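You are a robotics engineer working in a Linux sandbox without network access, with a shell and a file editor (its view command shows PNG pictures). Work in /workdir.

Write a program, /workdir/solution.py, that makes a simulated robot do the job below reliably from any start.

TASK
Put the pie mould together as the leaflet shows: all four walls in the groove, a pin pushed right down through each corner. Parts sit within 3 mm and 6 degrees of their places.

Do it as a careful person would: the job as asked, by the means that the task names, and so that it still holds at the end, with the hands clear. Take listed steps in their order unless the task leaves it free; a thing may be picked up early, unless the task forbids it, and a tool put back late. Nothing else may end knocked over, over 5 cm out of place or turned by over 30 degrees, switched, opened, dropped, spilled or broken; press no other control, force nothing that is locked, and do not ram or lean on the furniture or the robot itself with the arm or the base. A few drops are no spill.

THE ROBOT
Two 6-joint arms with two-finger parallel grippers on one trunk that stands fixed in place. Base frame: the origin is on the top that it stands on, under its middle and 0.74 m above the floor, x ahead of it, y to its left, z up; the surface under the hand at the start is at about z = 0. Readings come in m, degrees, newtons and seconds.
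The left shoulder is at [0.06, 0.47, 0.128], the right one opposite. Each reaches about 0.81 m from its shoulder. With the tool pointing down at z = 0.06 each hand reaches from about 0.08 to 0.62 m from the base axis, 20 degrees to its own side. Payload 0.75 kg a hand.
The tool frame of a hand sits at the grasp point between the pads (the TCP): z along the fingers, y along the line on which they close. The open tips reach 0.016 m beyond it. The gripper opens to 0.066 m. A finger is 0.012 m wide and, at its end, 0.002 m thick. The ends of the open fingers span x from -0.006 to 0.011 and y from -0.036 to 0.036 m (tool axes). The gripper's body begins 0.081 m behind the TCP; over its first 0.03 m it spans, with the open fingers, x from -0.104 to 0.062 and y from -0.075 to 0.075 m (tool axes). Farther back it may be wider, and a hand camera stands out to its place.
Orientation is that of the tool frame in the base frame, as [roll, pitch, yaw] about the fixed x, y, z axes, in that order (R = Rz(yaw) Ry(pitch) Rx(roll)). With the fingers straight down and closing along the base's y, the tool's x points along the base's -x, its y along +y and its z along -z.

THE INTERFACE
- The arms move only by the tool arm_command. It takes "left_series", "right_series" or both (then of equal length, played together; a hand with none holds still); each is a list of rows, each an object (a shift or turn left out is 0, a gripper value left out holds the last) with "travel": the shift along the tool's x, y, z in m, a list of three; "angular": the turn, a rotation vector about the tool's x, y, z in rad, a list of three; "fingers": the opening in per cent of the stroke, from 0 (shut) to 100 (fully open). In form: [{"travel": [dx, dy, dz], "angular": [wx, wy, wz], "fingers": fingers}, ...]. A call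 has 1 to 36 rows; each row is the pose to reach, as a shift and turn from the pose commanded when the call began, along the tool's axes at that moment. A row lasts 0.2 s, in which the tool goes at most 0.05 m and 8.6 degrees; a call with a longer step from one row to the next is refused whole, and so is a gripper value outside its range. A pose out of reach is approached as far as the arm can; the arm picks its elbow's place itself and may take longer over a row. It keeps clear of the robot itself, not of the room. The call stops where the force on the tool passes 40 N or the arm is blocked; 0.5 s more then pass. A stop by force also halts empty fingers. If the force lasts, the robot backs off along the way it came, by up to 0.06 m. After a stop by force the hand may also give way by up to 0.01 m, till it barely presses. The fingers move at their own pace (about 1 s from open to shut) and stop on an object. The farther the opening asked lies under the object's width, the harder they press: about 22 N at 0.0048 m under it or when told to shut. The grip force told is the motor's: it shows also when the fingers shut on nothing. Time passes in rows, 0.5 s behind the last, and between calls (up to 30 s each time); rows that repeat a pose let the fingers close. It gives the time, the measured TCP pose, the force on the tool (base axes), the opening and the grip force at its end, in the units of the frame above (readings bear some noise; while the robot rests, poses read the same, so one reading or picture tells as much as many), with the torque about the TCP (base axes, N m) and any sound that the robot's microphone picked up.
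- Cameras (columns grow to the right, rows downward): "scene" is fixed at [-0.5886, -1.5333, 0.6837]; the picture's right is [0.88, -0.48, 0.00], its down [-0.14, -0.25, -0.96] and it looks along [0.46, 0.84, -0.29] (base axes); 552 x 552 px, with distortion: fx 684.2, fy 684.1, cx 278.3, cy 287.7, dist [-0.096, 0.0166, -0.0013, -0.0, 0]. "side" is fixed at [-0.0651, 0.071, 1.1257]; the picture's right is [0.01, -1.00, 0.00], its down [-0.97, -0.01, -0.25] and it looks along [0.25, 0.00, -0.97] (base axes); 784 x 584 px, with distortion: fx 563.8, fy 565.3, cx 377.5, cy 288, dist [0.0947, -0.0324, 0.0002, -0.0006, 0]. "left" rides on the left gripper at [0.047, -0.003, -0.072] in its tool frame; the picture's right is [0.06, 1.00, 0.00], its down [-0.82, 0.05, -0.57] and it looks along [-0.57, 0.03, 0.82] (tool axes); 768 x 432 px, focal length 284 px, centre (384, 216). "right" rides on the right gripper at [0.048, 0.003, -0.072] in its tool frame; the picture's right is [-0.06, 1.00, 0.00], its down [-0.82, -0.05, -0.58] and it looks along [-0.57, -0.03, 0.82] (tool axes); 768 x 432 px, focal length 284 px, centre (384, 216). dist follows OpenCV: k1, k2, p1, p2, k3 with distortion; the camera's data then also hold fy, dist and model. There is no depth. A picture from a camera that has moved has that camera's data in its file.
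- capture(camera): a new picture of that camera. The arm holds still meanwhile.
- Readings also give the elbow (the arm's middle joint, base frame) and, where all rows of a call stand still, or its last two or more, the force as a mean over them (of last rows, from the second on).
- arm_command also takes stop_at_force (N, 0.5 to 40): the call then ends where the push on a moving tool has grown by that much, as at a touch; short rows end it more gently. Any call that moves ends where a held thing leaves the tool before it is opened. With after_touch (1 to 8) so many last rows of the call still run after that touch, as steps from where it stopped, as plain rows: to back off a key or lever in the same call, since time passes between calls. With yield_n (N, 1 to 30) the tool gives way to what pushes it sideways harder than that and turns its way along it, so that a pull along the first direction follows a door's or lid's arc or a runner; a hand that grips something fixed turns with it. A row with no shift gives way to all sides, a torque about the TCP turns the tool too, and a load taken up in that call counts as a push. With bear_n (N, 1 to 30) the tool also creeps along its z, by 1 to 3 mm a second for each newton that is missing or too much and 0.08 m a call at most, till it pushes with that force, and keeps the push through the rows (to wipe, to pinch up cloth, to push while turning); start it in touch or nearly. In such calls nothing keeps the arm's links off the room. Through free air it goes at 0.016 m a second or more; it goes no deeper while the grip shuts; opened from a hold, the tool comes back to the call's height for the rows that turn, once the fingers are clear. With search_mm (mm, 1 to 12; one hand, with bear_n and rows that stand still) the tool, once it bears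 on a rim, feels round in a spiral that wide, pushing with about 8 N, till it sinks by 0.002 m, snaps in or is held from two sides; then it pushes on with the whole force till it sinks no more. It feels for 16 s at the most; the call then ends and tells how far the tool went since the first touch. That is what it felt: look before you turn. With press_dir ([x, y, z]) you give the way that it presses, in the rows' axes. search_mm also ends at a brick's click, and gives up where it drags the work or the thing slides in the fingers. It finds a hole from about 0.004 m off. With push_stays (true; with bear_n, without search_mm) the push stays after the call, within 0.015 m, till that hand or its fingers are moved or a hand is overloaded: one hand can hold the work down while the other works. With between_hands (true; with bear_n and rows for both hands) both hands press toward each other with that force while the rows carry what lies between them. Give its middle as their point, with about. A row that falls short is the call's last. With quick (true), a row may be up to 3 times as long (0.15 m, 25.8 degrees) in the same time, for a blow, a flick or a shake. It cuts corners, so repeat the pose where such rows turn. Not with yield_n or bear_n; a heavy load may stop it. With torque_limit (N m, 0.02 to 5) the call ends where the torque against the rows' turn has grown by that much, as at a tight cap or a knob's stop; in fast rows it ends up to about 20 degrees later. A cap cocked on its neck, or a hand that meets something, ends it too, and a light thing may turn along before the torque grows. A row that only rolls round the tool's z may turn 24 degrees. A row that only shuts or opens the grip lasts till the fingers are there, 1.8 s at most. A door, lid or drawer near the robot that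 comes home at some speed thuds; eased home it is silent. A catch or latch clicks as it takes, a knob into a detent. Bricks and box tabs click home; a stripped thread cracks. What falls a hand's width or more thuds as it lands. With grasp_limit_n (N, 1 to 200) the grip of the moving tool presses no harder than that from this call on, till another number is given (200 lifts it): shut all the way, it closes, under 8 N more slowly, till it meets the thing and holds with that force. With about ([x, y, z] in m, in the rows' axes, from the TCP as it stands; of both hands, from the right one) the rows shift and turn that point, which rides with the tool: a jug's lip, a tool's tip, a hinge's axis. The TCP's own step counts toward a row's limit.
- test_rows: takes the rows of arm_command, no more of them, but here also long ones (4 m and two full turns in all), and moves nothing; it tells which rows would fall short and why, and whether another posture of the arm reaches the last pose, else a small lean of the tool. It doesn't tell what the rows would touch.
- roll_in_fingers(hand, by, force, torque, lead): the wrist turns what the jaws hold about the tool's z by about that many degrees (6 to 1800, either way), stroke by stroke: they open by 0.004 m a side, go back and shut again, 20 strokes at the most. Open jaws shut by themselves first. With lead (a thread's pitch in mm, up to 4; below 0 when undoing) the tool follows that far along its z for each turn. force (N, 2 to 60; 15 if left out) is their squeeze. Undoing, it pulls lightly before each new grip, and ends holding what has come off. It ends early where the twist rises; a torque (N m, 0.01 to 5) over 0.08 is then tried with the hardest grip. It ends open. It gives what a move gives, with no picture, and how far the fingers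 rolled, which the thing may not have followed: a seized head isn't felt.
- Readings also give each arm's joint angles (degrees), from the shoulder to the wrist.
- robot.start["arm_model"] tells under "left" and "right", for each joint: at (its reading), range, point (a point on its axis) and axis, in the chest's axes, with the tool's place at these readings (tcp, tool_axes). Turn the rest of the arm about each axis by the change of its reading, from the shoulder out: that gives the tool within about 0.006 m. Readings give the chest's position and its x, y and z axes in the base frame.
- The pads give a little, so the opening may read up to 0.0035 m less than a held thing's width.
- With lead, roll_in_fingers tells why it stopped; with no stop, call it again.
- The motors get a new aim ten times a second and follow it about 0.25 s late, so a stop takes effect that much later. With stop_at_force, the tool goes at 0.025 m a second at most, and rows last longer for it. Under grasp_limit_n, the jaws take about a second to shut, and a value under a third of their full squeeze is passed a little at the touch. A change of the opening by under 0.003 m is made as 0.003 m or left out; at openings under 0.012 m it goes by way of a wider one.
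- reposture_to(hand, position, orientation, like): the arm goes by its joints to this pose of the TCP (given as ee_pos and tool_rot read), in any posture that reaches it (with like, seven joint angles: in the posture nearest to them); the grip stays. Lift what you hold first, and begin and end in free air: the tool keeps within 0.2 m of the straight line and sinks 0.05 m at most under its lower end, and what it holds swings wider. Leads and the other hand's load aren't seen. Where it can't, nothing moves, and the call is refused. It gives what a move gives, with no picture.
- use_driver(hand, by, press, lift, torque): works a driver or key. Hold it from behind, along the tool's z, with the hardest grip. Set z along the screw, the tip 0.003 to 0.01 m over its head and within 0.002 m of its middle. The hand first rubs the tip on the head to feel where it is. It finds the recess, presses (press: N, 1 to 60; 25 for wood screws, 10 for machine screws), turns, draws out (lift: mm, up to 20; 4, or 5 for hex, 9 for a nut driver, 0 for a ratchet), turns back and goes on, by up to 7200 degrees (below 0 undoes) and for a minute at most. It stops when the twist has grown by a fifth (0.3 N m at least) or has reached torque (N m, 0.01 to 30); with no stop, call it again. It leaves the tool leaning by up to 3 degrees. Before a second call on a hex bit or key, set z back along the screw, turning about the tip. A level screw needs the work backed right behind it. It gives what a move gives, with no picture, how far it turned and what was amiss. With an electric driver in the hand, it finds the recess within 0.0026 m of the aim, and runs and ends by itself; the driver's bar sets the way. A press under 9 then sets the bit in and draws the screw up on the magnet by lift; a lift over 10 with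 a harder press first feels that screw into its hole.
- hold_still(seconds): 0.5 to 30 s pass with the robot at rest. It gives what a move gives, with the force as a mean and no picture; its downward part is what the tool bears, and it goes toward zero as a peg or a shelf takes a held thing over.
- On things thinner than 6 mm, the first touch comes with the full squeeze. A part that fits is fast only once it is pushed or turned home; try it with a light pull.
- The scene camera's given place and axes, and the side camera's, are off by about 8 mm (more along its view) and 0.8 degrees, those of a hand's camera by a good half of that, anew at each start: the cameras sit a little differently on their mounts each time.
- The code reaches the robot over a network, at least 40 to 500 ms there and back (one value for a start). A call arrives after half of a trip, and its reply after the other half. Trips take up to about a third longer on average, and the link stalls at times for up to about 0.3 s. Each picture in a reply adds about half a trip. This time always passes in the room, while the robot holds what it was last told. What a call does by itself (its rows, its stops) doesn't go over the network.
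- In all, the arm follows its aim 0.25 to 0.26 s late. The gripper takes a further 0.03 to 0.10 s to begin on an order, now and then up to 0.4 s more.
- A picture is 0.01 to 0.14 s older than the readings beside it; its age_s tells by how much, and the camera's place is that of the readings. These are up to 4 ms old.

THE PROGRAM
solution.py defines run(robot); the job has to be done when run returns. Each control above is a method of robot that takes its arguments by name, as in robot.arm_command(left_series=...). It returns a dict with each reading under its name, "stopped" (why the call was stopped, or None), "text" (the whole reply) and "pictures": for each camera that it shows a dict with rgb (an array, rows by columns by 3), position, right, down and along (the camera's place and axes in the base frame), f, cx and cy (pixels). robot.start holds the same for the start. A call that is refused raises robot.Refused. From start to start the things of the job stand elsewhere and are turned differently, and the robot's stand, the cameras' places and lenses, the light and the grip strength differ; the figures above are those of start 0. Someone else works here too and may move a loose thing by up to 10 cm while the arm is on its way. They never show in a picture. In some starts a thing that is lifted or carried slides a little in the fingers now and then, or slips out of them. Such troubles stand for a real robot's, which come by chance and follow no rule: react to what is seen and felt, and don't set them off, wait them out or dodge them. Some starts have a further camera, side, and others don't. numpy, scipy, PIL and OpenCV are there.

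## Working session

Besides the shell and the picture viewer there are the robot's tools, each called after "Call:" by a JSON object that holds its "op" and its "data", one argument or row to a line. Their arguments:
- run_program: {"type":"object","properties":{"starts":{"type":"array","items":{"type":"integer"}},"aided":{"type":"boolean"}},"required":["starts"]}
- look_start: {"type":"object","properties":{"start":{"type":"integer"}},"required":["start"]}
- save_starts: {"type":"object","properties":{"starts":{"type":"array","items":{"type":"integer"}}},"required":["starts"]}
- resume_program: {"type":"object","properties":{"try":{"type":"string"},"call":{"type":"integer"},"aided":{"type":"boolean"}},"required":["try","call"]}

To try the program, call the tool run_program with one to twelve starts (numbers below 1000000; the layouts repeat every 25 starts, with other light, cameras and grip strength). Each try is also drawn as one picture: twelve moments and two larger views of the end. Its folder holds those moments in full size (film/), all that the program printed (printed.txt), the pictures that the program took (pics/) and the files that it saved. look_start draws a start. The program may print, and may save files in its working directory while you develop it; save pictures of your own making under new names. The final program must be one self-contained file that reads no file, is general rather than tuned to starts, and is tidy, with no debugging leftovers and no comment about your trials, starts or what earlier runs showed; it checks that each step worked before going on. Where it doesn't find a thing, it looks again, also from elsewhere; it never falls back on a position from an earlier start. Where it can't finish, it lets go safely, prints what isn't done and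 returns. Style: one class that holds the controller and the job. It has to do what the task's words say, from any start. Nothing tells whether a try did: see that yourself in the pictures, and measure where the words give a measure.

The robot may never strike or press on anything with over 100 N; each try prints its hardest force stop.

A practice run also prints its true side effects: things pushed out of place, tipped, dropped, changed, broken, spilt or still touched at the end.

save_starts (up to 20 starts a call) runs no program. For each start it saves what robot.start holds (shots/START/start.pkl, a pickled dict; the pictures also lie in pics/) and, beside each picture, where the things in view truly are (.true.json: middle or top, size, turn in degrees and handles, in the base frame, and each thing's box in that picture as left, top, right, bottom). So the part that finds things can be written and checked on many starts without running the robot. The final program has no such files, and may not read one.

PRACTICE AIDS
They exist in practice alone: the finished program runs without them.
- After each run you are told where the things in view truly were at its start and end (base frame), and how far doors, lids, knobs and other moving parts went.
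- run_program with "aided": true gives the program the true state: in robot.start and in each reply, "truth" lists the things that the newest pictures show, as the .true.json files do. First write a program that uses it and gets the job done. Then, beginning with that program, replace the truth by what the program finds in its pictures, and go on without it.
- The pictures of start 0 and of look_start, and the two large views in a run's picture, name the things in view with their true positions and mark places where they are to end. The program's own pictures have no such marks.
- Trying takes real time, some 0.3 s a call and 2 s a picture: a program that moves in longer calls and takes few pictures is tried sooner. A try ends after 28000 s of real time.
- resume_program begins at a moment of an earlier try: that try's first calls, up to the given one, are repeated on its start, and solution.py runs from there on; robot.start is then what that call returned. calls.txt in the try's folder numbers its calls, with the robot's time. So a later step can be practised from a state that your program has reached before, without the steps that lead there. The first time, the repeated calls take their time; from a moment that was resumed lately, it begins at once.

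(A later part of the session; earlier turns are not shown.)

```bash
cd /workdir; cat src/h_job.py
```

```text
    # ------------------------------------------------------------ handling parts

    def kind(self, part):
        return KINDS[self.things[part].model]

    def rise(self, hand, height, pace=0.008):
        self.follow(hand, self.line(hand, frame(height * Z) @ self.pose(hand), pace), free=False)

    def inspect(self, hand, station, parts=(), first=False):
        """Look at a station, which may have been nudged, and at some parts; tell which of those were recognised."""
        view = self.look(hand)
        self.doubt(station, NUDGE * (1 if first else 0.6))
        if first or not self.observe(view, station, self.stock(station), 0.42).good:
            self.locate(view, station)
        return {part for part in parts if self.observe(view, part, least=0.3).good}

    def approach(self, hand, station, goal, heights, parts=(), opening=None):
        """Come down over a goal, a function of the estimate, looking again at each height; tell which parts were seen."""
        self.park(OTHER[hand])
        self.travel(hand, frame(heights[0] * Z) @ goal(), opening)
        seen = self.inspect(hand, station, parts, first=True)
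        for height in heights[1:]:
            self.settle(hand, frame(height * Z) @ goal(), 2.5 * MM, pace=0.008)
            seen |= self.inspect(hand, station, parts)
        return seen

    def take_hold(self, hand, part, grasp):
        """Shut the fingers on a part, which then lies flat between them."""
        arm, kind = self.arms[hand], self.kind(part)
        self.grip(hand, 0, 6)
        if not HELD_WIDTH[0] < arm.width < HELD_WIDTH[1]:
            raise RuntimeError(f'the fingers missed {part}')
        within = self.between(hand, part)
        rotation = turn(Y * turn_vector(within[:3, :3] @ grasp[:3, :3])[1]) @ grasp[:3, :3].T
        centre = carry(within, kind.grasp) * (1, 0, 1)
        self.attach(part, hand, frame(centre - rotation @ kind.grasp, rotation), spread((1.5, 0.6, 1.5), (1, 2, 1)),
                    pivot=frame(rotation=rotation))
        self.doubt(hand, spread(0.5, 0.3))
        arm.load = part

    def fetch(self, hand, part, seat):
        """Take a part out of its store."""
        kind, grasp = self.kind(part), self.choose_grasp(hand, part, seat)
        if not self.approach(hand, kind.store, lambda: self.pose(part) @ grasp, (0.085, 0.035, 0.002), [part], kind.opening):
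            raise RuntimeError(f'{part} is not in its place in the {kind.store}')
        self.trim(hand, self.pose(part) @ grasp, 0 * Z)
        self.take_hold(hand, part, grasp)
        self.doubt(kind.store, NUDGE)
        self.rise(hand, kind.draw, 0.005)
        self.doubt(part, SLIDE)
        self.observe(self.look(hand), part, least=0.3)
        self.rise(hand, 0.105 - kind.draw, 0.015)

    def goal_for(self, hand, place):
        """The tool's pose that puts what it holds at a place, the handier way round."""
        goals = np.array([place @ side @ self.between(self.arms[hand].load, hand) for side in (frame(), HALF_TURN)])
        return goals[(strain(hand, goals) + crowding(goals, hand_balls(0), self.obstacles())).argmin()]

    def offset(self, part, seat):
        """How a part lies against its seat: shifts and turns along the seat's axes."""
        return six_of(max((inv(seat) @ self.between('base', part) @ side for side in (frame(), HALF_TURN)), key=np.trace))

    def lower(self, hand, goal, stir=0.0):
        """Go down into contact, stirring the foot of the held part round by so much; the arm gives, and the part may shift."""
        load = self.arms[hand].load
        path = np.array(self.line(hand, goal, 0.0025))
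        if stir:
            shares = np.linspace(0, 1, 31)[1:, None]
            angles, radii = shares * 10 * math.pi, stir * np.minimum(1, np.minimum(0.4 + 2 * shares, 6 - 6 * shares))
            circling = radii * np.c_[np.cos(angles), np.sin(angles), 0 * angles] @ self.wrist_steps(hand, self.between(hand, load)[:3, 3]).T
            path = self.arms[hand].q + shares * (path[-1] - self.arms[hand].q) + circling
        self.follow(hand, path, free=False)
        self.doubt(hand, spread(0.5, 0.3))
        self.doubt(load, SLIDE * 0.3 + spread((0, 0.3, 0), (0.5, 0, 0.5)))

    def aim(self, hand, goal):
        """Bring the foot of the held part exactly over its place at a goal."""
        self.trim(hand, goal, self.between(hand, self.arms[hand].load)[:3, 3])

    def put_back(self, hand):
        """Return the held part to a free slot of its store."""
        arm = self.arms[hand]
        part, kind = arm.load, self.kind(arm.load)
        slot = self.things[part].slot

        def goal():
            return self.goal_for(hand, self.pose(kind.store) @ slot)

        self.doubt(part, SLIDE)
        self.approach(hand, kind.store, goal, (0.115, 0.07, 0.038), [part])
        self.aim(hand, frame(0.038 * Z) @ goal())
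        self.lower(hand, frame(0.01 * Z) @ goal(), STIR)
        self.lower(hand, goal())
        self.attach(part, kind.store, slot, kind.play)
        arm.load = None
        self.grip(hand, kind.opening)
        self.rise(hand, 0.05)

    # ------------------------------------------------------------ the steps of the job

    def slide_base(self, hand, lip, way):
        """Pinch the base by its outer lip and slide it along a way."""
        self.approach(hand, 'base', lambda: self.pose('base') @ lip, (0.1, 0.05, 0.018), opening=0.011)
        goal = self.pose('base') @ lip
        self.trim(hand, frame(0.018 * Z) @ goal, 0.012 * Z)
        self.follow(hand, self.line(hand, goal, 0.003), free=False)
        self.grip(hand, 0)
        if not 0.003 < self.arms[hand].width < 0.009:
            raise RuntimeError('the fingers missed the lip of the base')
        held = self.between('base', hand)
        self.follow(hand, [self.joints_for(hand, pose @ held) for pose in way[1:]], free=False)
        now = self.pose(hand) @ inv(held)
        self.attach('base', None, level(now[0, 3], now[1, 3], 0, yaw_of(now)), STATION_ERROR * 0.3)
        self.grip(hand, 0.011)
        self.rise(hand, 0.1)
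        self.inspect(hand, 'base', first=True)

    def seat_wall(self, hand, wall, seat):
        """Lower the held wall into the groove; a long one comes in from the side, past the short ones' knuckles."""
        kind = self.kind(wall)
        aside = 0.009 if kind is KINDS['long wall'] else 0.0

        def goal(out, up):
            return self.goal_for(hand, self.pose('base') @ seat @ frame((0, out, up)))

        self.doubt(wall, SLIDE)
        self.approach(hand, 'base', lambda: goal(aside, 0), (kind.hover, (kind.hover + 0.02) / 2, 0.02), [wall])
        if aside:
            self.aim(hand, goal(aside, 0.02))
            self.follow(hand, self.line(hand, goal(0, 0.018), 0.0015))
            self.inspect(hand, 'base', [wall])
        self.aim(hand, goal(0, 0.016))
        self.lower(hand, goal(0, 0.003), STIR)
        self.lower(hand, goal(0, -0.002))
        self.leave_upright(hand, wall, seat)

    def height_off(self, wall, seat):
        """How far the higher end of a wall is above the floor of the groove."""
        error = self.offset(wall, seat)
        return error[2] + abs(error[4]) * SHAPES[self.things[wall].model].bounds[1, 0]

    def leave_upright(self, hand, wall, seat):
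        """Bring a wall that is held in the groove right down and upright, and let go in two stages so that it stays so."""
        for attempt in range(4):
            self.inspect(hand, 'base', [wall])
            error, down = self.offset(wall, seat), self.height_off(wall, seat) < 5 * MM
            if not down and attempt > 1:
                raise RuntimeError(f'{wall} does not go down into the groove')
            if down and (abs(error[3]) < 1.0 * DEG or attempt == 3):
                break
            foot = seat @ frame(error[:3] * (1, 1, 0) if down else -2 * MM * Z)
            self.lower(hand, self.goal_for(hand, self.pose('base') @ foot), 0.0 if down else 1.5 * STIR)
        arm, foot = self.arms[hand], seat @ frame(np.clip(error[:3], -MM, MM))
        above, arm.load = inv(self.pose('base')) @ self.goal_for(hand, self.pose('base') @ foot), None
        self.seated[wall] = seat
        self.stand(wall, error[0])
        self.grip(hand, 0.006)
        self.inspect(hand, 'base')
        self.trim(hand, self.pose('base') @ above, 0 * Z)
        self.grip(hand, 0.02)
        self.rise(hand, 0.05)

    def stand(self, wall, along):
        """Enter a wall as standing in the groove, where it is free to lean."""
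        self.attach(wall, 'base', self.seated[wall] @ frame(along * X), spread((1.2, 0.3, 0.15), (3.5, 0.15, 0.2)))

    def walls_at(self, seat):
        """The short and the long wall that meet at a corner."""
        return [min((wall for wall in self.seated if self.things[wall].model == model),
                    key=lambda wall: norm((self.seated[wall] - seat)[:2, 3])) for model in ('short wall', 'long wall')]

    def loose_walls(self):
        pinned = {wall for part, seat in self.seated.items() if self.things[part].model == 'pin' for wall in self.walls_at(seat)}
        return [part for part in self.seated if self.things[part].model != 'pin' and part not in pinned]

    def oversee(self, hand, parts):
        """Look along the whole mould from above, from both ends if need be; tell which parts were recognised."""
        lookouts = np.array([self.pose('base') @ side @ pointing_down((-0.075, 0, 0.19)) for side in (frame(), HALF_TURN)])
        costs, seen = strain(hand, lookouts) + crowding(lookouts, hand_balls(STROKE), self.obstacles()), set()
        self.park(OTHER[hand])
        for index in np.argsort(costs):
            if seen != set(parts) and costs[index] < costs.min() + 3:
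                self.travel(hand, lookouts[index], STROKE)
                seen |= self.inspect(hand, 'base', [part for part in parts if part not in seen], first=True)
        return seen

    def straighten_walls(self, hand, outward):
        """Stand up the walls that have tipped inward in the groove, and then, if asked, those that have tipped outward."""
        for _ in range(5):
            walls = self.loose_walls()
            for wall in walls:
                self.stand(wall, self.offset(wall, self.seated[wall])[0])
            seen = self.oversee(OTHER[hand] if self.arms[hand].load else hand, walls)
            leans = {wall: self.offset(wall, self.seated[wall])[3] for wall in seen}
            tipped = [wall for wall in seen if leans[wall] > TIPPED or outward and leans[wall] < -TIPPED]
            if not tipped:
                return
            self.straighten(max(tipped, key=leans.get))

    def straighten(self, wall):
        """Take a tipped wall by its top with the handier hand, preferably a free one, and stand it up."""
        kind, seat, obstacles = self.kind(wall), self.seated[wall], self.obstacles(self.loose_walls())
        options = {hand: self.awkwardness(hand, self.pose('base') @ seat, kind, obstacles) for hand in HANDS}
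        hand = min(HANDS, key=lambda hand: options[hand][0].min() + (2 if self.arms[hand].load else 0))
        costs, holds = options[hand]
        grasp = holds[np.unravel_index(costs.argmin(), costs.shape)]
        if self.arms[hand].load:
            self.put_back(hand)

        def goal():
            return self.pose('base') @ seat @ grasp

        self.approach(hand, 'base', goal, (0.05, 0.002), [wall], 0.044)
        self.trim(hand, goal(), 0 * Z)
        self.stand(wall, self.offset(wall, seat)[0])
        self.take_hold(hand, wall, grasp)
        self.leave_upright(hand, wall, seat)

    def check_upright(self, hand, walls):
        """Look at the base and, anew, at the lean of these walls; a tipped one is a setback."""
        for wall in walls:
            self.stand(wall, self.offset(wall, self.seated[wall])[0])
        for wall in self.inspect(hand, 'base', walls):
            if abs(self.offset(wall, self.seated[wall])[3]) > TIPPED + 0.6 * DEG:
                raise RuntimeError(f'{wall} has tipped')

    def seat_pin(self, hand, pin, seat):
        """Measure the held pin against the base's floor, feed it into the top knuckle and push it down to its seat."""
        arm, (short, long) = self.arms[hand], self.walls_at(seat)
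        loose = [wall for wall in (short, long) if wall in self.loose_walls()]
        side = inv(self.pose('base') @ seat) @ self.goal_for(hand, self.pose('base') @ frame(0.05 * Z) @ seat) @ self.between(hand, pin)
        side = HALF_TURN if side[0, 0] < 0 else frame()

        def goal(shift):
            return self.pose('base') @ frame(shift) @ seat @ side @ self.between(pin, hand)

        def mouth():
            ends = carry(self.between('base', long), [(s * CORNER_X * MM, 0, WALL_HEIGHT * MM) for s in (1, -1)])
            return (min(ends - seat[:3, 3], key=norm) + 0.025 * seat[1, 3] * Y) * (1, 1, 0)

        facing = -(inv(self.pose('base')) @ goal(0 * Z))[0, 0]
        inward = np.array([-0.45 * seat[0, 3] - 0.03 * facing, -0.7 * seat[1, 3], 0])
        self.doubt(pin, SLIDE)
        self.doubt(long, spread(0.3, (1, 0, 0)))
        if pin not in self.approach(hand, 'base', lambda: goal(inward), (0.105,), [pin]):
            self.doubt(pin, SLIDE)
        self.settle(hand, goal(mouth() + 0.095 * Z), 2.5 * MM, pace=0.012)
        self.check_upright(hand, loose)
        self.settle(hand, goal(mouth() + 0.083 * Z), 2.5 * MM, pace=0.006)
        self.inspect(hand, 'base', [long, pin])
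        entry = mouth()
        self.aim(hand, goal(entry + 0.083 * Z))
        for up, share in ((0.068, 1.0), (0.05, 0.5), (0.03, 0.0), (-0.004, 0.0)):
            for stir in (0.0, 0.7 * STIR):
                self.lower(hand, goal(entry * share + up * Z), stir)
                self.check_upright(hand, [wall for wall in loose if wall == short])
                if self.offset(pin, seat)[2] < up + 6.5 * MM:
                    break
            else:
                raise RuntimeError(f'{pin} does not go down')
        self.attach(pin, 'base', seat, spread((1, 1, 3), (1, 1, 3)))
        arm.load, self.seated[pin] = None, seat
        self.grip(hand, 0.016)
        self.rise(hand, 0.04)
        self.inspect(hand, 'base', [pin])

    def back_off(self):
        """After a setback, take the hands straight up out of the work, with whatever they still hold."""
        for hand, arm in self.arms.items():
            if arm.load and arm.width < HELD_WIDTH[0]:
                part, arm.load = arm.load, None
                self.lost(hand, part)
            if not arm.load and arm.opening < 0.01:
                self.grip(hand, 0.02)
            height = self.pose(hand)[2, 3]
            clear = self.kind(arm.load).grasp[2] + 0.1 if arm.load else 0.15
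            if height < clear:
                self.rise(hand, clear - height)

    def lost(self, hand, part):
        self.attach(part, self.kind(part).store, self.things[part].slot, self.kind(part).play)

    def install(self, model, seat):
        """Put the next part of a kind into a seat, starting over after each setback."""
        hand, kind = self.hands[model], KINDS[model]
        for _ in range(9):
            try:
                if self.mislaid:
                    self.find(self.mislaid)
                    self.mislaid.clear()
                for _ in range(2 if len(self.seated) <= 2 else 0):
                    plan = self.plan_slide()
                    if plan:
                        self.slide_base(*plan)
                if model != 'short wall' and self.loose_walls():
                    self.straighten_walls(hand, model == 'pin')
                if not self.arms[hand].load:
                    self.fetch(hand, self.family(kind.store)[1], seat)
                return (self.seat_pin if model == 'pin' else self.seat_wall)(hand, self.arms[hand].load, seat)
            except (RuntimeError, self.robot.Refused) as setback:
                print(f'Setback: {setback}.')
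                self.back_off()
        raise RuntimeError(f'a {model} could not be put in')

    def build(self):
        for hand in HANDS:
            self.follow(hand, self.line(hand, RESTS[hand]))
            self.calibrate(hand)
        self.find(STATIONS, HANDS)
        self.hands = {model: 'left' if self.pose(kind.store)[1, 3] > 0 else 'right' for model, kind in KINDS.items()}
        for model, kind in KINDS.items():
            for seat in kind.seats:
                self.install(model, seat)

    def run(self):
        try:
            self.build()
            print('The mould is together.')
        except (RuntimeError, self.robot.Refused) as failure:
            print(f'Not finished: {failure}.')
        for hand in HANDS:
            self.park(hand)


def run(robot):
    MouldJob(robot).run()
```

```bash
cd /workdir; cat src/e_core.py
```

```text
# ---------------------------------------------------------------- the controller and the job

HANDS = ('left', 'right')
OTHER = {'left': 'right', 'right': 'left'}
STATIONS = ('base', 'wide rack', 'pin block', 'narrow rack')
STROKE, HELD_WIDTH = 0.066, (0.0012, 0.006)
JOINT_ERROR = np.radians([1.5, 1.5, 2, 2.5, 2.5, 2.5])
POSTURE_ERROR = spread(1.3, 0.7)
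STATION_ERROR = spread((25, 25, 0.1), (0.05, 0.05, 5))
NUDGE = spread((2, 2, 0), (0, 0, 1.2))
SLIDE = spread((1.8, 0.2, 6), (0.3, 4, 0.3))
STIR, TIPPED = 2.8 * MM, 2.6 * DEG

HALF_TURN = level(0, 0, 0, math.pi)

# Where each kind of part is kept and where it belongs (a wall's y points out of the mould), and how it is handled.
KINDS = {
    'short wall': SimpleNamespace(
        store='narrow rack', slots=[level(0, s * RACK_SLOT * MM, RACK_TOP * MM) for s in (1, -1)],
        seats=[level(s * CORNER_X * MM, 0, GROOVE_FLOOR * MM, -s * math.pi / 2) for s in (1, -1)],
        play=spread((1.5, 0.5, 0.2), (1.5, 0.2, 1)), grasp=(0, 0, 0.072), opening=0.034, draw=0.06, hover=0.05),
    'long wall': SimpleNamespace(
        store='wide rack', slots=[level(0, s * RACK_SLOT * MM, RACK_TOP * MM) for s in (1, -1)],
        seats=[level(0, s * CORNER_Y * MM, GROOVE_FLOOR * MM, (1 - s) * math.pi / 2) for s in (1, -1)],
        play=spread((1.5, 0.5, 0.2), (1.5, 0.2, 0.5)), grasp=(-0.05, 0, 0.072), opening=0.034, draw=0.06, hover=0.092),
    'pin': SimpleNamespace(
        store='pin block', slots=[level(x * MM, 0, BLOCK_FLOOR * MM) for x in BLOCK_HOLES],
        seats=[level(a * CORNER_X * MM, b * CORNER_Y * MM, BLOCK_FLOOR * MM) for a, b in ((1, 1), (-1, -1), (1, -1), (-1, 1))],
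        play=spread((1, 1, 0.2), (2, 2, 5)), grasp=(-0.0045, 0, 0.099), opening=0.025, draw=0.05, hover=0.092)}
TILTS = np.radians([0, 10, 20])

SIDES = {'left': 1, 'right': -1}
RESTS = {hand: pointing_down((0.28, side * 0.47, 0.3)) for hand, side in SIDES.items()}
LOOKOUTS = [(hand, pointing_down((x, side * y, z), -side * yaw * DEG))
            for x, y, z, yaw in ((0.15, 0.33, 0.34, 80), (0.17, 0.17, 0.32, 75), (0.24, 0.28, 0.33, 25), (0.13, 0.3, 0.3, 125))
            for hand, side in SIDES.items()]


class MouldJob:
    """Keeps one joint estimate of the arms' errors and of all things' poses, and builds the mould with it."""

    def __init__(self, robot):
        self.robot = robot
        self.things, self.mean, self.cover = {}, np.zeros(0), np.zeros((0, 0))
        self.arms, self.hands, self.seated, self.mislaid = {}, {}, {}, set()
        for hand in HANDS:
            arm = self.arms[hand] = SimpleNamespace(load=None, opening=STROKE)
            self.read(hand, robot.start)
            arm.aim, arm.leads = arm.q, np.outer((-1, 1), friction_band(hand, arm.q))
            self.attach(hand + ' joints', None, frame(), JOINT_ERROR)
            self.attach(hand, hand + ' joints', frame(), POSTURE_ERROR)
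            self.attach(hand + ' fingers', hand, frame(), np.zeros(6))

    # ------------------------------------------------------------ the estimate

    def attach(self, name, parent, within, sigma, model=None, pivot=None):
        """Say that a thing lies at a pose within its parent, give or take a motion about the pivot."""
        if name not in self.things:
            self.things[name] = SimpleNamespace(at=np.arange(6) + len(self.mean), model=model)
            self.mean, self.cover = np.pad(self.mean, (0, 6)), np.pad(self.cover, (0, 6))
        thing = self.things[name]
        thing.parent, thing.before = parent, within if pivot is None else pivot
        thing.after = inv(thing.before) @ within
        self.mean[thing.at] = self.cover[thing.at] = self.cover[:, thing.at] = 0
        self.doubt(name, sigma)

    def doubt(self, name, sigma):
        at = self.things[name].at
        self.cover[at, at] += sigma ** 2

    def pose(self, name, state=None):
        if name is None:
            return frame()
        state, thing = self.mean if state is None else state, self.things[name]
        if name.endswith(' joints'):
            hand = name.split()[0]
            return forward(hand, self.arms[hand].q + state[thing.at])
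        return self.pose(thing.parent, state) @ thing.before @ motion(state[thing.at]) @ thing.after

    def between(self, origin, name, state=None):
        return inv(self.pose(origin, state)) @ self.pose(name, state)

    def lineage(self, name):
        return [] if name is None else [name] + self.lineage(self.things[name].parent)

    def sensitivity(self, origin, name):
        """How the pose of a thing, seen from another, changes with the state."""
        back, slope = inv(self.between(origin, name)), np.zeros((6, len(self.mean)))
        for link in set(self.lineage(origin)) ^ set(self.lineage(name)):
            for index in self.things[link].at:
                state = self.mean.copy()
                state[index] += 1e-4
                slope[:, index] = six_of(back @ self.between(origin, name, state)) / 1e-4
        return slope

    def observe(self, view, name, group=(), least=0.33):
        """Fit a thing, with a group of things that go with it, to a view; take the result in if it matches well."""
        pose, slope = self.between(view.camera, name), self.sensitivity(view.camera, name)
        expected = slope @ self.cover @ slope.T + np.diag(spread(0.1, 0.04) ** 2)
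        members = [(self.things[member].model, self.between(name, member)) for member in (name, *group)]
        others = [(thing.model, self.between(view.camera, other)) for other, thing in self.things.items()
                  if thing.model and other != name and other not in group]
        result = fit(view, pose, members, others, expected)
        result.good = result.match >= least and result.seen >= 8
        if result.good:
            gain = self.cover @ slope.T @ inv(expected)
            for _ in range(3):
                self.mean += gain @ six_of(inv(self.between(view.camera, name)) @ result.pose)
            self.cover -= gain @ (expected - result.cover) @ gain.T
        return result

    # ------------------------------------------------------------ the cameras

    def look(self, camera):
        view = make_view(self.robot.capture(camera=camera)['pictures'][camera])
        view.camera = camera + ' camera'
        if view.camera not in self.things:
            if camera in HANDS:
                mount = inv(forward(camera, self.arms[camera].q)) @ view.pose
                self.attach(view.camera, camera, mount, spread((4, 4, 9), 0.5))
            else:
                self.attach(view.camera, None, view.pose, spread((6, 6, 12), 0.8))
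        return view

    def calibrate(self, hand):
        """Find how the camera sits on the hand from the outline of the open fingers."""
        view = self.look(hand)
        view.blocked[:] = 0
        self.things[hand + ' fingers'].model = 'fingers'
        return self.observe(view, hand + ' fingers', least=0.5).good

    # ------------------------------------------------------------ moving

    def read(self, hand, reply):
        arm = self.arms[hand]
        rotation = Rotation.from_euler('xyz', reply[hand + '_tool_rot'], degrees=True).as_matrix()
        arm.q = backward(hand, frame(reply[hand + '_ee_pos'], rotation))
        arm.width, arm.force = reply[hand + '_width'], np.array(reply[hand + '_force'])

    def command(self, hand, aims, opening=None):
        """Send rows of joint aims, and let the hand's own error fade with the way that it went."""
        arm, rows = self.arms[hand], []
        back, before = inv(forward(hand, arm.aim)), arm.q
        arm.opening = arm.opening if opening is None else opening
        for aim in aims:
            step = six_of(back @ forward(hand, aim)).tolist()
            rows.append({'travel': step[:3], 'angular': step[3:], 'fingers': min(100.0, 100 * arm.opening / STROKE)})
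        reply = self.robot.arm_command(**{hand + '_series': rows})
        self.read(hand, reply)
        arm.aim = arm.q + arm.leads.mean(0) if reply['stopped'] else aims[-1]
        kept, at = math.exp(-norm(arm.q - before) / 0.8), self.things[hand].at
        self.mean[at] *= kept
        self.cover[at] *= kept
        self.cover[:, at] *= kept
        self.doubt(hand, POSTURE_ERROR * math.sqrt(1 - kept ** 2) + spread(0.05, 0.03))
        if arm.load and arm.width < HELD_WIDTH[0]:
            raise RuntimeError(f'{arm.load} has slipped out of the fingers')
        return not reply['stopped']

    def joints_for(self, hand, pose):
        """The joint readings at which the tool truly has a pose."""
        own = motion(self.mean[self.things[hand].at])
        return backward(hand, pose @ inv(own)) - self.mean[self.things[hand + ' joints'].at]

    def follow(self, hand, path, opening=None, free=True):
        """Go through joint readings, leading each joint by its friction. In free air, learn the leads from the miss."""
        arm, aims, joints = self.arms[hand], [self.arms[hand].aim], np.arange(6)
        anchor, lead, way = arm.q, arm.aim - arm.q, np.zeros(6, int)
        widening = friction_band(hand, path[-1]) - friction_band(hand, arm.q)
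        arm.leads = arm.leads + np.outer((-1, 1), widening)
        moved, far = np.zeros(6, bool), np.abs(path[-1] - arm.q) > 1.5 * DEG
        for q in path:
            going = np.abs(q - anchor) > 0.06 * DEG
            way, anchor, moved = np.where(going, q > anchor, way), np.where(going, q, anchor), moved | going
            lead = np.where(going, arm.leads[way, joints], lead)
            step = six_of(inv(forward(hand, aims[-1])) @ forward(hand, q + lead))
            aims.extend(np.linspace(aims[-1], q + lead, 2 + int(max(norm(step[:3]) / 0.042, norm(step[3:]) / (7.5 * DEG))))[1:])
        calls = np.array_split(aims[1:], math.ceil((len(aims) - 1) / 36))
        if not all(self.command(hand, rows, opening) for rows in calls):
            return False
        if free and np.abs(arm.q - path[-1]).max() < 3 * DEG:
            band = friction_band(hand, arm.q)
            arm.leads[way, joints] = np.where(moved, arm.aim - arm.q, arm.leads[way, joints])
            middle = arm.leads[way, joints] - (2 * way - 1) * band
            arm.leads = np.where(far, middle + np.outer((-1, 1), band), arm.leads)
            drift = arm.leads.mean(0) - np.clip(arm.leads.mean(0), -2 * DEG, 2 * DEG)
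            arm.aim, arm.leads = arm.aim - drift, arm.leads - drift
        return True

    def line(self, hand, goal, pace=0.02):
        """Joint readings along a straight line of the tool, at most pace apart."""
        start = self.pose(hand)
        shift, swing = goal[:3, 3] - start[:3, 3], turn_vector(goal[:3, :3] @ start[:3, :3].T)
        return [self.joints_for(hand, frame(start[:3, 3] + share * shift, turn(share * swing) @ start[:3, :3]))
                for share in eased(max(norm(shift) / pace, norm(swing) / (6 * DEG)))]

    def miss(self, hand, goal, reach=0.0):
        """How far the tool is from a goal: the shift of a point reach beyond it, and 100 mm for each radian."""
        error = inv(goal) @ self.pose(hand)
        return norm(carry(error, Z * reach) - Z * reach) + 0.05 * norm(turn_vector(error[:3, :3]))

    def settle(self, hand, goal, within=1.0 * MM, reach=0.0, pace=0.02, opening=None):
        """Go straight to a pose in free air, and correct till the readings put the tool there."""
        for _ in range(5):
            if not self.follow(hand, self.line(hand, goal, pace), opening):
                return False
            if self.miss(hand, goal, reach) < within:
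                return True
        return False

    def wrist_steps(self, hand, point):
        """The wrist's joint steps (columns) that shift a point of the tool frame along x and y, and turn the tool about z."""
        q, now = self.arms[hand].q, self.pose(hand)
        moved = [now @ inv(forward(hand, q)) @ forward(hand, q + step) for step in np.eye(6)[3:] * 1e-4]
        return np.vstack([np.zeros((3, 3)), inv(np.array([plan_error(pose, now, point) for pose in moved]).T / 1e-4)])

    def trim(self, hand, goal, point):
        """Bring a point of the tool frame over its place at a goal by the wrist alone, which sticks and slips."""
        for tolerance in np.linspace(0.45, 1.6, 14) * MM:
            error = plan_error(self.pose(hand), goal, point)
            if norm(error) < tolerance:
                break
            change = self.wrist_steps(hand, point) @ -error
            self.follow(hand, [self.arms[hand].q + share * change for share in eased(0)])

    def grip(self, hand, opening, rows=4):
        self.command(hand, [self.arms[hand].aim] * rows, opening)
```

```bash
cd /workdir; cat src/a_geom.py src/b_shapes.py src/d_arm.py
```

```text
import math
from types import SimpleNamespace

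import cv2
import numpy as np
from scipy.spatial.transform import Rotation

MM = 0.001
DEG = math.pi / 180
X, Y, Z = np.eye(3)
inv = np.linalg.inv
norm = np.linalg.norm


# ---------------------------------------------------------------- rigid motions

def turn(vector):
    return cv2.Rodrigues(np.asarray(vector, float))[0]


def turn_vector(rotation):
    return Rotation.from_matrix(rotation).as_rotvec()


def frame(position=(0, 0, 0), rotation=np.eye(3)):
    pose = np.eye(4)
    pose[:3, :3], pose[:3, 3] = rotation, position
    return pose


def level(x, y, z=0.0, yaw=0.0):
    return frame((x, y, z), turn(Z * yaw))


def motion(six):
    return frame(six[:3], turn(six[3:]))


def six_of(pose):
    return np.r_[pose[:3, 3], turn_vector(pose[:3, :3])]


def carry(pose, points):
    return np.asarray(points) @ pose[:3, :3].T + pose[:3, 3]


def yaw_of(pose):
    return math.atan2(pose[1, 0], pose[0, 0])


def wrap(angle, period=2 * math.pi):
    return (angle + period / 2) % period - period / 2


def spread(shift, angle):
    """Standard deviations of a motion, from millimetres and degrees."""
    return np.r_[np.broadcast_to(shift, 3) * MM, np.broadcast_to(angle, 3) * DEG]


# ---------------------------------------------------------------- the parts, in millimetres

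CORNER_X, CORNER_Y = 92.0, 37.0
GROOVE_FLOOR, BASE_TOP = 4.0, 14.0
WALL_HEIGHT, KNUCKLE_JOINT, KNUCKLE_RADIUS, MOUTH_RADIUS = 80.0, 45.0, 5.5, 4.25
RACK_TOP, RACK_SLOT = 12.0, 30.0
BLOCK_TOP, BLOCK_FLOOR, BLOCK_HOLES = 36.0, 6.0, (-67.5, -22.5, 22.5, 67.5)
PIN_POINT, PIN_SHAFT, PIN_EYE, EYE_RADIUS = 5.5, 78.0, 92.0, 12.0

# What an edge looks like from its inner side: less red than the table, lighter, darker, yellower, or just different.
SOLID, LIGHT, DARK, BRASS, ANY = range(5)
CHANNELS = np.array([(-0.6, 1.3, 0, 0), (0, 0.5, 0.5, 0), (-0.5, -0.3, -0.2, 0), (0.3, 0.6, -1.2, 0.5)], np.float32)


def edge(start, end, inward, kind, weight=1.0, step=3.0):
    """Samples of a straight edge, as rows of point, tangent, inward direction, kind and weight."""
    start, end = np.array(start, float), np.array(end, float)
    count = max(1, round(norm(end - start) / step))
    points = start + np.outer((np.arange(count) + 0.5) / count, end - start)
    rest = np.r_[(end - start) / norm(end - start), inward, kind, weight]
    return np.c_[points * MM, np.tile(rest, (count, 1))]


def circle(centre, radius, kind, weight=1.0, count=14):
    angle = np.arange(count) * 2 * math.pi / count
    out = np.c_[np.cos(angle), np.sin(angle), 0 * angle]
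    return np.c_[(centre + radius * out) * MM, np.cross(Z, out), -out, np.tile((kind, weight), (count, 1))]


def oblong(half_x, half_y, z, kind, weight=1.0, gap=0.0, centre=(0, 0), step=3.0):
    """The four edges of a level rectangle, stopping short of the corners by gap."""
    mid = np.r_[centre, z]
    return np.vstack([edge(mid + s * a * u - (b - gap) * v, mid + s * a * u + (b - gap) * v, -s * u, kind, weight, step)
                      for a, b, u, v in ((half_x, half_y, X, Y), (half_y, half_x, Y, X)) for s in (1, -1)])


def shape(bounds, edges=(), boxes=(), blocks=(), rods=(), eye=False, lean=frame()):
    """A box round it all; fixed edges; boxes that hide things; blocks, rods and a pin's eye, which show their outline."""
    boxes = np.array([*boxes, *blocks], float).reshape(-1, 2, 3) * MM
    return SimpleNamespace(edges=np.vstack([np.zeros((0, 11)), *edges]), blocks=blocks, rods=rods, eye=eye, boxes=boxes,
                           bounds=bounds and np.array(bounds) * MM, lean=lean)


def base_shape():
    x, y, z = CORNER_X, CORNER_Y, BASE_TOP
    edges = [oblong(106, 51, GROOVE_FLOOR, SOLID), oblong(x - 3.9, y - 3.9, z, ANY, 0.6, 6),
             oblong(x + 8.2, y + 8.2, z, ANY, 0.3, 14, step=4)]
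    for sx in (1, -1):
        for sy in (1, -1):
            edges.append(circle((sx * x, sy * y, z), MOUTH_RADIUS, DARK))
    return shape(((-106, -51, 0), (106, 51, z)), edges, [((-x - 8, -y - 8, 0), (x + 8, y + 8, z - 0.3))])


def wall_shape(half, low, high):
    """A wall standing on the middle of its lower edge, with a knuckle from low to high at each end."""
    end, top = half - 6.5, WALL_HEIGHT
    edges, rods, boxes = [], [], [((-end, -1.3, 0.3), (end, 1.3, top - 0.3))]
    for s in (1, -1):
        edges += [edge((-end, s * 1.5, top), (end - 3, s * 1.5, top), -s * Y, ANY, step=6),
                  edge((3 - end, s * 1.5, top), (end, s * 1.5, top), -s * Y, LIGHT, step=6),
                  circle((s * half, 0, high), KNUCKLE_RADIUS, ANY, 0.8),
                  circle((s * half, 0, high), MOUTH_RADIUS, DARK, 1.2)]
        if high < top:
            edges.append(edge((s * end, -1.5, top), (s * end, 1.5, top), -s * X, ANY, 1.5, 1.5))
        bare = (high + 3, top) if high < top else (11, low - 3)
        edges.append(edge((s * end, 0, bare[0]), (s * end, 0, bare[1]), -s * X, ANY, 0.15))
        rods.append((s * half, low, high, KNUCKLE_RADIUS, ANY, 0.3))
        boxes.append(((s * half - 4.2, -4.2, low), (s * half + 4.2, 4.2, high - 0.3)))
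    edges.append(edge((2 - end, 0, 0), (end - 2, 0, 0), Z, ANY, 0.3))
    return shape(((-half - 5, -4, 0), (half + 5, 4, top)), edges, boxes, rods=rods)


def rack_shape(half, rail):
    rails = [((-rail, y + a, RACK_TOP), (rail, y + b, 28.5)) for y in (RACK_SLOT, -RACK_SLOT) for a, b in ((-9, -2), (2, 9))]
    return shape(((-half, -60, 0), (half, 60, 28.5)), boxes=rails, blocks=[((-half, -60, 0), (half, 60, RACK_TOP))])


def block_shape():
    holes = [oblong(3.2, 3.2, BLOCK_TOP, DARK, 0.6, 0.6, (x, 0), 2.5) for x in BLOCK_HOLES]
    body = ((-90, -30, 0), (90, 30, BLOCK_TOP))
    return shape(body, holes, blocks=[body])


def pin_shape():
    """A pin standing on its point, its eye in the x-z plane."""
    boxes = [((-1.3, -1.3, 8), (1.3, 1.3, PIN_SHAFT)), ((-3.7, -3.7, PIN_SHAFT + 0.3), (3.7, 3.7, PIN_SHAFT + 2.5)),
             ((-11, -1.2, PIN_EYE - 4), (-9, 1.2, PIN_EYE + 4)), ((9, -1.2, PIN_EYE - 4), (11, 1.2, PIN_EYE + 4))]
    return shape(((-12, -4, 0), (12, 4, PIN_EYE + EYE_RADIUS)), [circle((0, 0, PIN_SHAFT + 1.5), 5.0, BRASS, 0.6, 12)], boxes,
                 rods=[(0, PIN_POINT, PIN_SHAFT, 1.75, BRASS, 1.0)], eye=True)


def leaflet_shape():
    """The leaning board of the leaflet, over the middle of its footprint."""
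    lean, rim = frame((0, -0.008, 0.133), turn(X * 62 * DEG)), oblong(210, 148.5, 0, LIGHT, step=6)
    rim[:, :9] = np.c_[carry(lean, rim[:, :3]), rim[:, 3:6] @ lean[:3, :3].T, rim[:, 6:9] @ lean[:3, :3].T]
    return shape(((-210, -148.5, -4), (210, 148.5, 0)), [rim], lean=lean)


def finger_shape():
    """The outline of the fully open fingers as the hand's own camera sees it, in the tool frame."""
    lines = (((7.4, 33.05, 14.7), (-0.6, 33.05, 14.8), Y, 2.5, 1.0), ((-2.9, 33.5, 10.2), (-19.7, 38.05, -37.5), Y, 1.0, 2.5),
             ((9.0, 36.0, 12.6), (16.35, 50.5, -22.7), -X, 1.0, 2.0))
    return shape(None, [edge(np.multiply(a, side), np.multiply(b, side), inward * side, DARK, weight, step)
                  for a, b, inward, weight, step in lines for side in ((1, 1, 1), (1, -1, 1))])


SHAPES = {'fingers': finger_shape(), 'base': base_shape(), 'narrow rack': rack_shape(43, 28.3), 'wide rack': rack_shape(95, 80),
          'pin block': block_shape(), 'short wall': wall_shape(CORNER_Y, 10.5, KNUCKLE_JOINT),
          'long wall': wall_shape(CORNER_X, KNUCKLE_JOINT + 0.5, WALL_HEIGHT), 'pin': pin_shape(),
          'leaflet': leaflet_shape()}


def cap(centre, way, eye, weight):
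    """The half circle in which a brass rod that runs that way is seen to end."""
    side = np.cross(way, eye - centre)
    ahead = np.cross(eye - centre, side)
    angle = np.radians([-60, -30, 0, 30, 60])[:, None]
    out = np.cos(angle) * ahead / norm(ahead) + np.sin(angle) * side / norm(side)
    tangent = np.cross(out, eye - centre) / norm(eye - centre)
    return np.c_[(centre + 2 * out) * MM, tangent, -out, np.tile((BRASS, weight), (5, 1))]


def outline(model, eye):
    """All edge samples of a shape for a camera at eye, given in the shape's frame."""
    rows, eye = [model.edges], eye / MM
    for corners in np.array(model.blocks, float).reshape(-1, 2, 3):
        facing = np.array([eye < corners[0], eye > corners[1]])
        for axis in range(3):
            a, b = (axis + 1) % 3, (axis + 2) % 3
            for i in (0, 1):
                for j in (0, 1):
                    if facing[i, a] != facing[j, b]:
                        ends = corners.copy()
                        ends[:, a], ends[:, b] = corners[i, a], corners[j, b]
                        rows.append(edge(*ends, corners.mean(0) - ends.mean(0), SOLID))
    for x, low, high, radius, kind, weight in model.rods:
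        toward = (eye - x * X) * (1, 1, 0)
        side = np.cross(Z, toward) / max(norm(toward), 1e-6)
        for s in (1, -1):
            foot = x * X + s * radius * side
            rows.append(edge(foot + low * Z, foot + high * Z, -s * side, kind, weight))
    if model.eye:
        angle = np.radians(np.arange(-55, 236, 12))
        out = np.c_[np.cos(angle), 0 * angle, np.sin(angle)]
        core, tangent = PIN_EYE * Z + (EYE_RADIUS - 2) * out, np.cross(Y, out)
        side = np.cross(tangent, eye - core)
        side /= norm(side, axis=1)[:, None]
        for s in (1, -1):
            rows.append(np.c_[(core + 2 * s * side) * MM, tangent, -s * side, np.tile((BRASS, 0.7), (len(core), 1))])
        rows.append(cap(PIN_POINT * Z, -Z, eye, 3.0))
        span = eye[[0, 2]] - (0, PIN_EYE)
        if abs(eye[1]) < 0.2 * norm(span):
            angle = math.atan2(span[1], span[0]) + math.copysign(math.acos(min(1, (EYE_RADIUS - 2) / norm(span))), span[0])
            out = np.array([math.cos(angle), 0, math.sin(angle)])
            rows.append(cap(PIN_EYE * Z + (EYE_RADIUS - 2) * out, out, eye, 3.0))
    return np.vstack(rows)


# ---------------------------------------------------------------- the arms

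SHOULDERS = {'left': np.array([0.06, 0.47, 0.128]), 'right': np.array([0.06, -0.47, 0.128])}
UPPER_ARM, FOREARM, HAND_LENGTH = np.array([0.06, 0, 0.3]), 0.3, 0.1997
JOINT_LIMITS = np.radians([(-175, -104, 2, -175, -105, -175), (175, 70, 178, 175, 126, 175)])


def links(hand, q):
    """The frames of the elbow, the wrist and the tool for six joint angles."""
    upper = turn(Z * q[0]) @ turn(Y * q[1])
    elbow = frame(SHOULDERS[hand] + upper @ UPPER_ARM, upper @ turn(Y * q[2]))
    wrist = elbow @ frame(Z * FOREARM, turn(Z * q[3]) @ turn(Y * q[4]))
    return elbow, wrist, wrist @ level(0, 0, HAND_LENGTH, q[5])


def forward(hand, q):
    return links(hand, q)[2]


def backward(hand, pose):
    """The joint angles for a tool pose, elbow up and wrist bent down; the nearest stretch if it is out of reach."""
    wrist = pose[:3, 3] - HAND_LENGTH * pose[:3, 2] - SHOULDERS[hand]
    span, upper, crook = norm(wrist), norm(UPPER_ARM), math.atan2(UPPER_ARM[0], UPPER_ARM[2])
    bend = math.acos(np.clip((span ** 2 - upper ** 2 - FOREARM ** 2) / (2 * upper * FOREARM), -1, 1))
    lean = math.atan2(norm(wrist[:2]), wrist[2]) - math.atan2(FOREARM * math.sin(bend), upper + FOREARM * math.cos(bend))
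    waist = math.atan2(wrist[1], wrist[0])
    rest = (turn(Z * waist) @ turn(Y * (lean + bend))).T @ pose[:3, :3]
    return np.array([waist, lean - crook, bend + crook, math.atan2(rest[1, 2], rest[0, 2]),
                     math.acos(np.clip(rest[2, 2], -1, 1)), math.atan2(rest[2, 1], -rest[2, 0])])


def friction_band(hand, q):
    """How far each joint's aim may differ from its angle before it moves; the shoulder's grows with the reach."""
    reach = norm((forward(hand, q)[:3, 3] - SHOULDERS[hand])[:2])
    return np.radians([0.25, 0.05 + 1.25 * reach, 0.45, 0.08, 0.06, 0.2])


def eased(steps):
    """Shares of a way in about that many even steps, with a gentle end."""
    sizes = np.r_[np.ones(int(steps) + 1), 0.6, 0.25]
    return np.cumsum(sizes) / sizes.sum()


def plan_error(pose, goal, point):
    """How a pose differs from a goal as seen from above: the shift of a point of it, and 50 mm for each radian."""
    return np.r_[(carry(pose, point) - carry(goal, point))[:2], 0.05 * turn_vector(pose[:3, :3] @ goal[:3, :3].T)[2]]


def pointing_down(position, yaw=0.0, tilt=0.0):
    """A tool pose with the camera behind the fingers, which face yaw and are tilted forward."""
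    return frame(position, turn(Z * yaw) @ turn(-Y * tilt) @ np.diag([-1.0, 1.0, -1.0]))


def hand_balls(opening):
    """Balls (centre and radius, tool frame) that hold the gripper and a margin round it."""
    half = opening / MM / 2
    sided = np.array([(3, half + 1, 10, 10), (0, half + 8, -15, 20), (0, half + 10, -45, 30), (0, 45, -100, 42)])
    middle = [(-75, 0, -115, 50), (50, 0, -90, 38), (0, 0, -150, 60), (0, 0, -210, 60)]
    return np.vstack([sided, sided * (1, -1, 1, 1), middle]) * MM


def crowding(poses, balls, obstacles):
    """For each pose, a cost for how deep its balls reach into obstacles, each a pose, a box and a rounding."""
    centres = np.einsum('...ij,mj->...mi', poses[..., :3, :3], balls[:, :3]) + poses[..., None, :3, 3]
    cost = np.zeros(poses.shape[:-2])
    for pose, (low, high), rounding in obstacles:
        local = carry(inv(pose), centres)
        depth = balls[:, 3] + rounding - norm(local - np.clip(local, low, high), axis=-1)
        cost += (np.maximum(depth.max(-1), 0) / (10 * MM)) ** 2
    return cost


def strain(hand, poses):
    """For each tool pose, a cost that passes 1 as the arm nears full stretch, its own waist or the end of its roll."""
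    wrist = poses[..., :3, 3] - HAND_LENGTH * poses[..., :3, 2] - SHOULDERS[hand]
    span, radius = norm(wrist, axis=-1), norm(wrist[..., :2], axis=-1)
    facing = -poses[..., :2, 0] / norm(poses[..., :2, 0], axis=-1, keepdims=True)
    roll = np.arccos(np.clip((facing * wrist[..., :2]).sum(-1) / radius, -1, 1))
    excess = np.array([(span - 0.55) / 0.025, (0.13 - radius) / 0.03, (roll - 135 * DEG) / (15 * DEG)])
    return (np.maximum(excess, 0) ** 2).sum(0) + 0.03 * roll


ROBOT_PARTS = [(frame(), (-0.1 * Z, 0.03 * Z), 0.052), (frame(0.06 * Z, turn(-17 * DEG * Y)), (0 * Z, 0.7 * Z), 0.024),
               *[(frame(shoulder * (1, 1, 0)), (0 * Z, 0.14 * Z), 0.05) for shoulder in SHOULDERS.values()]]
```

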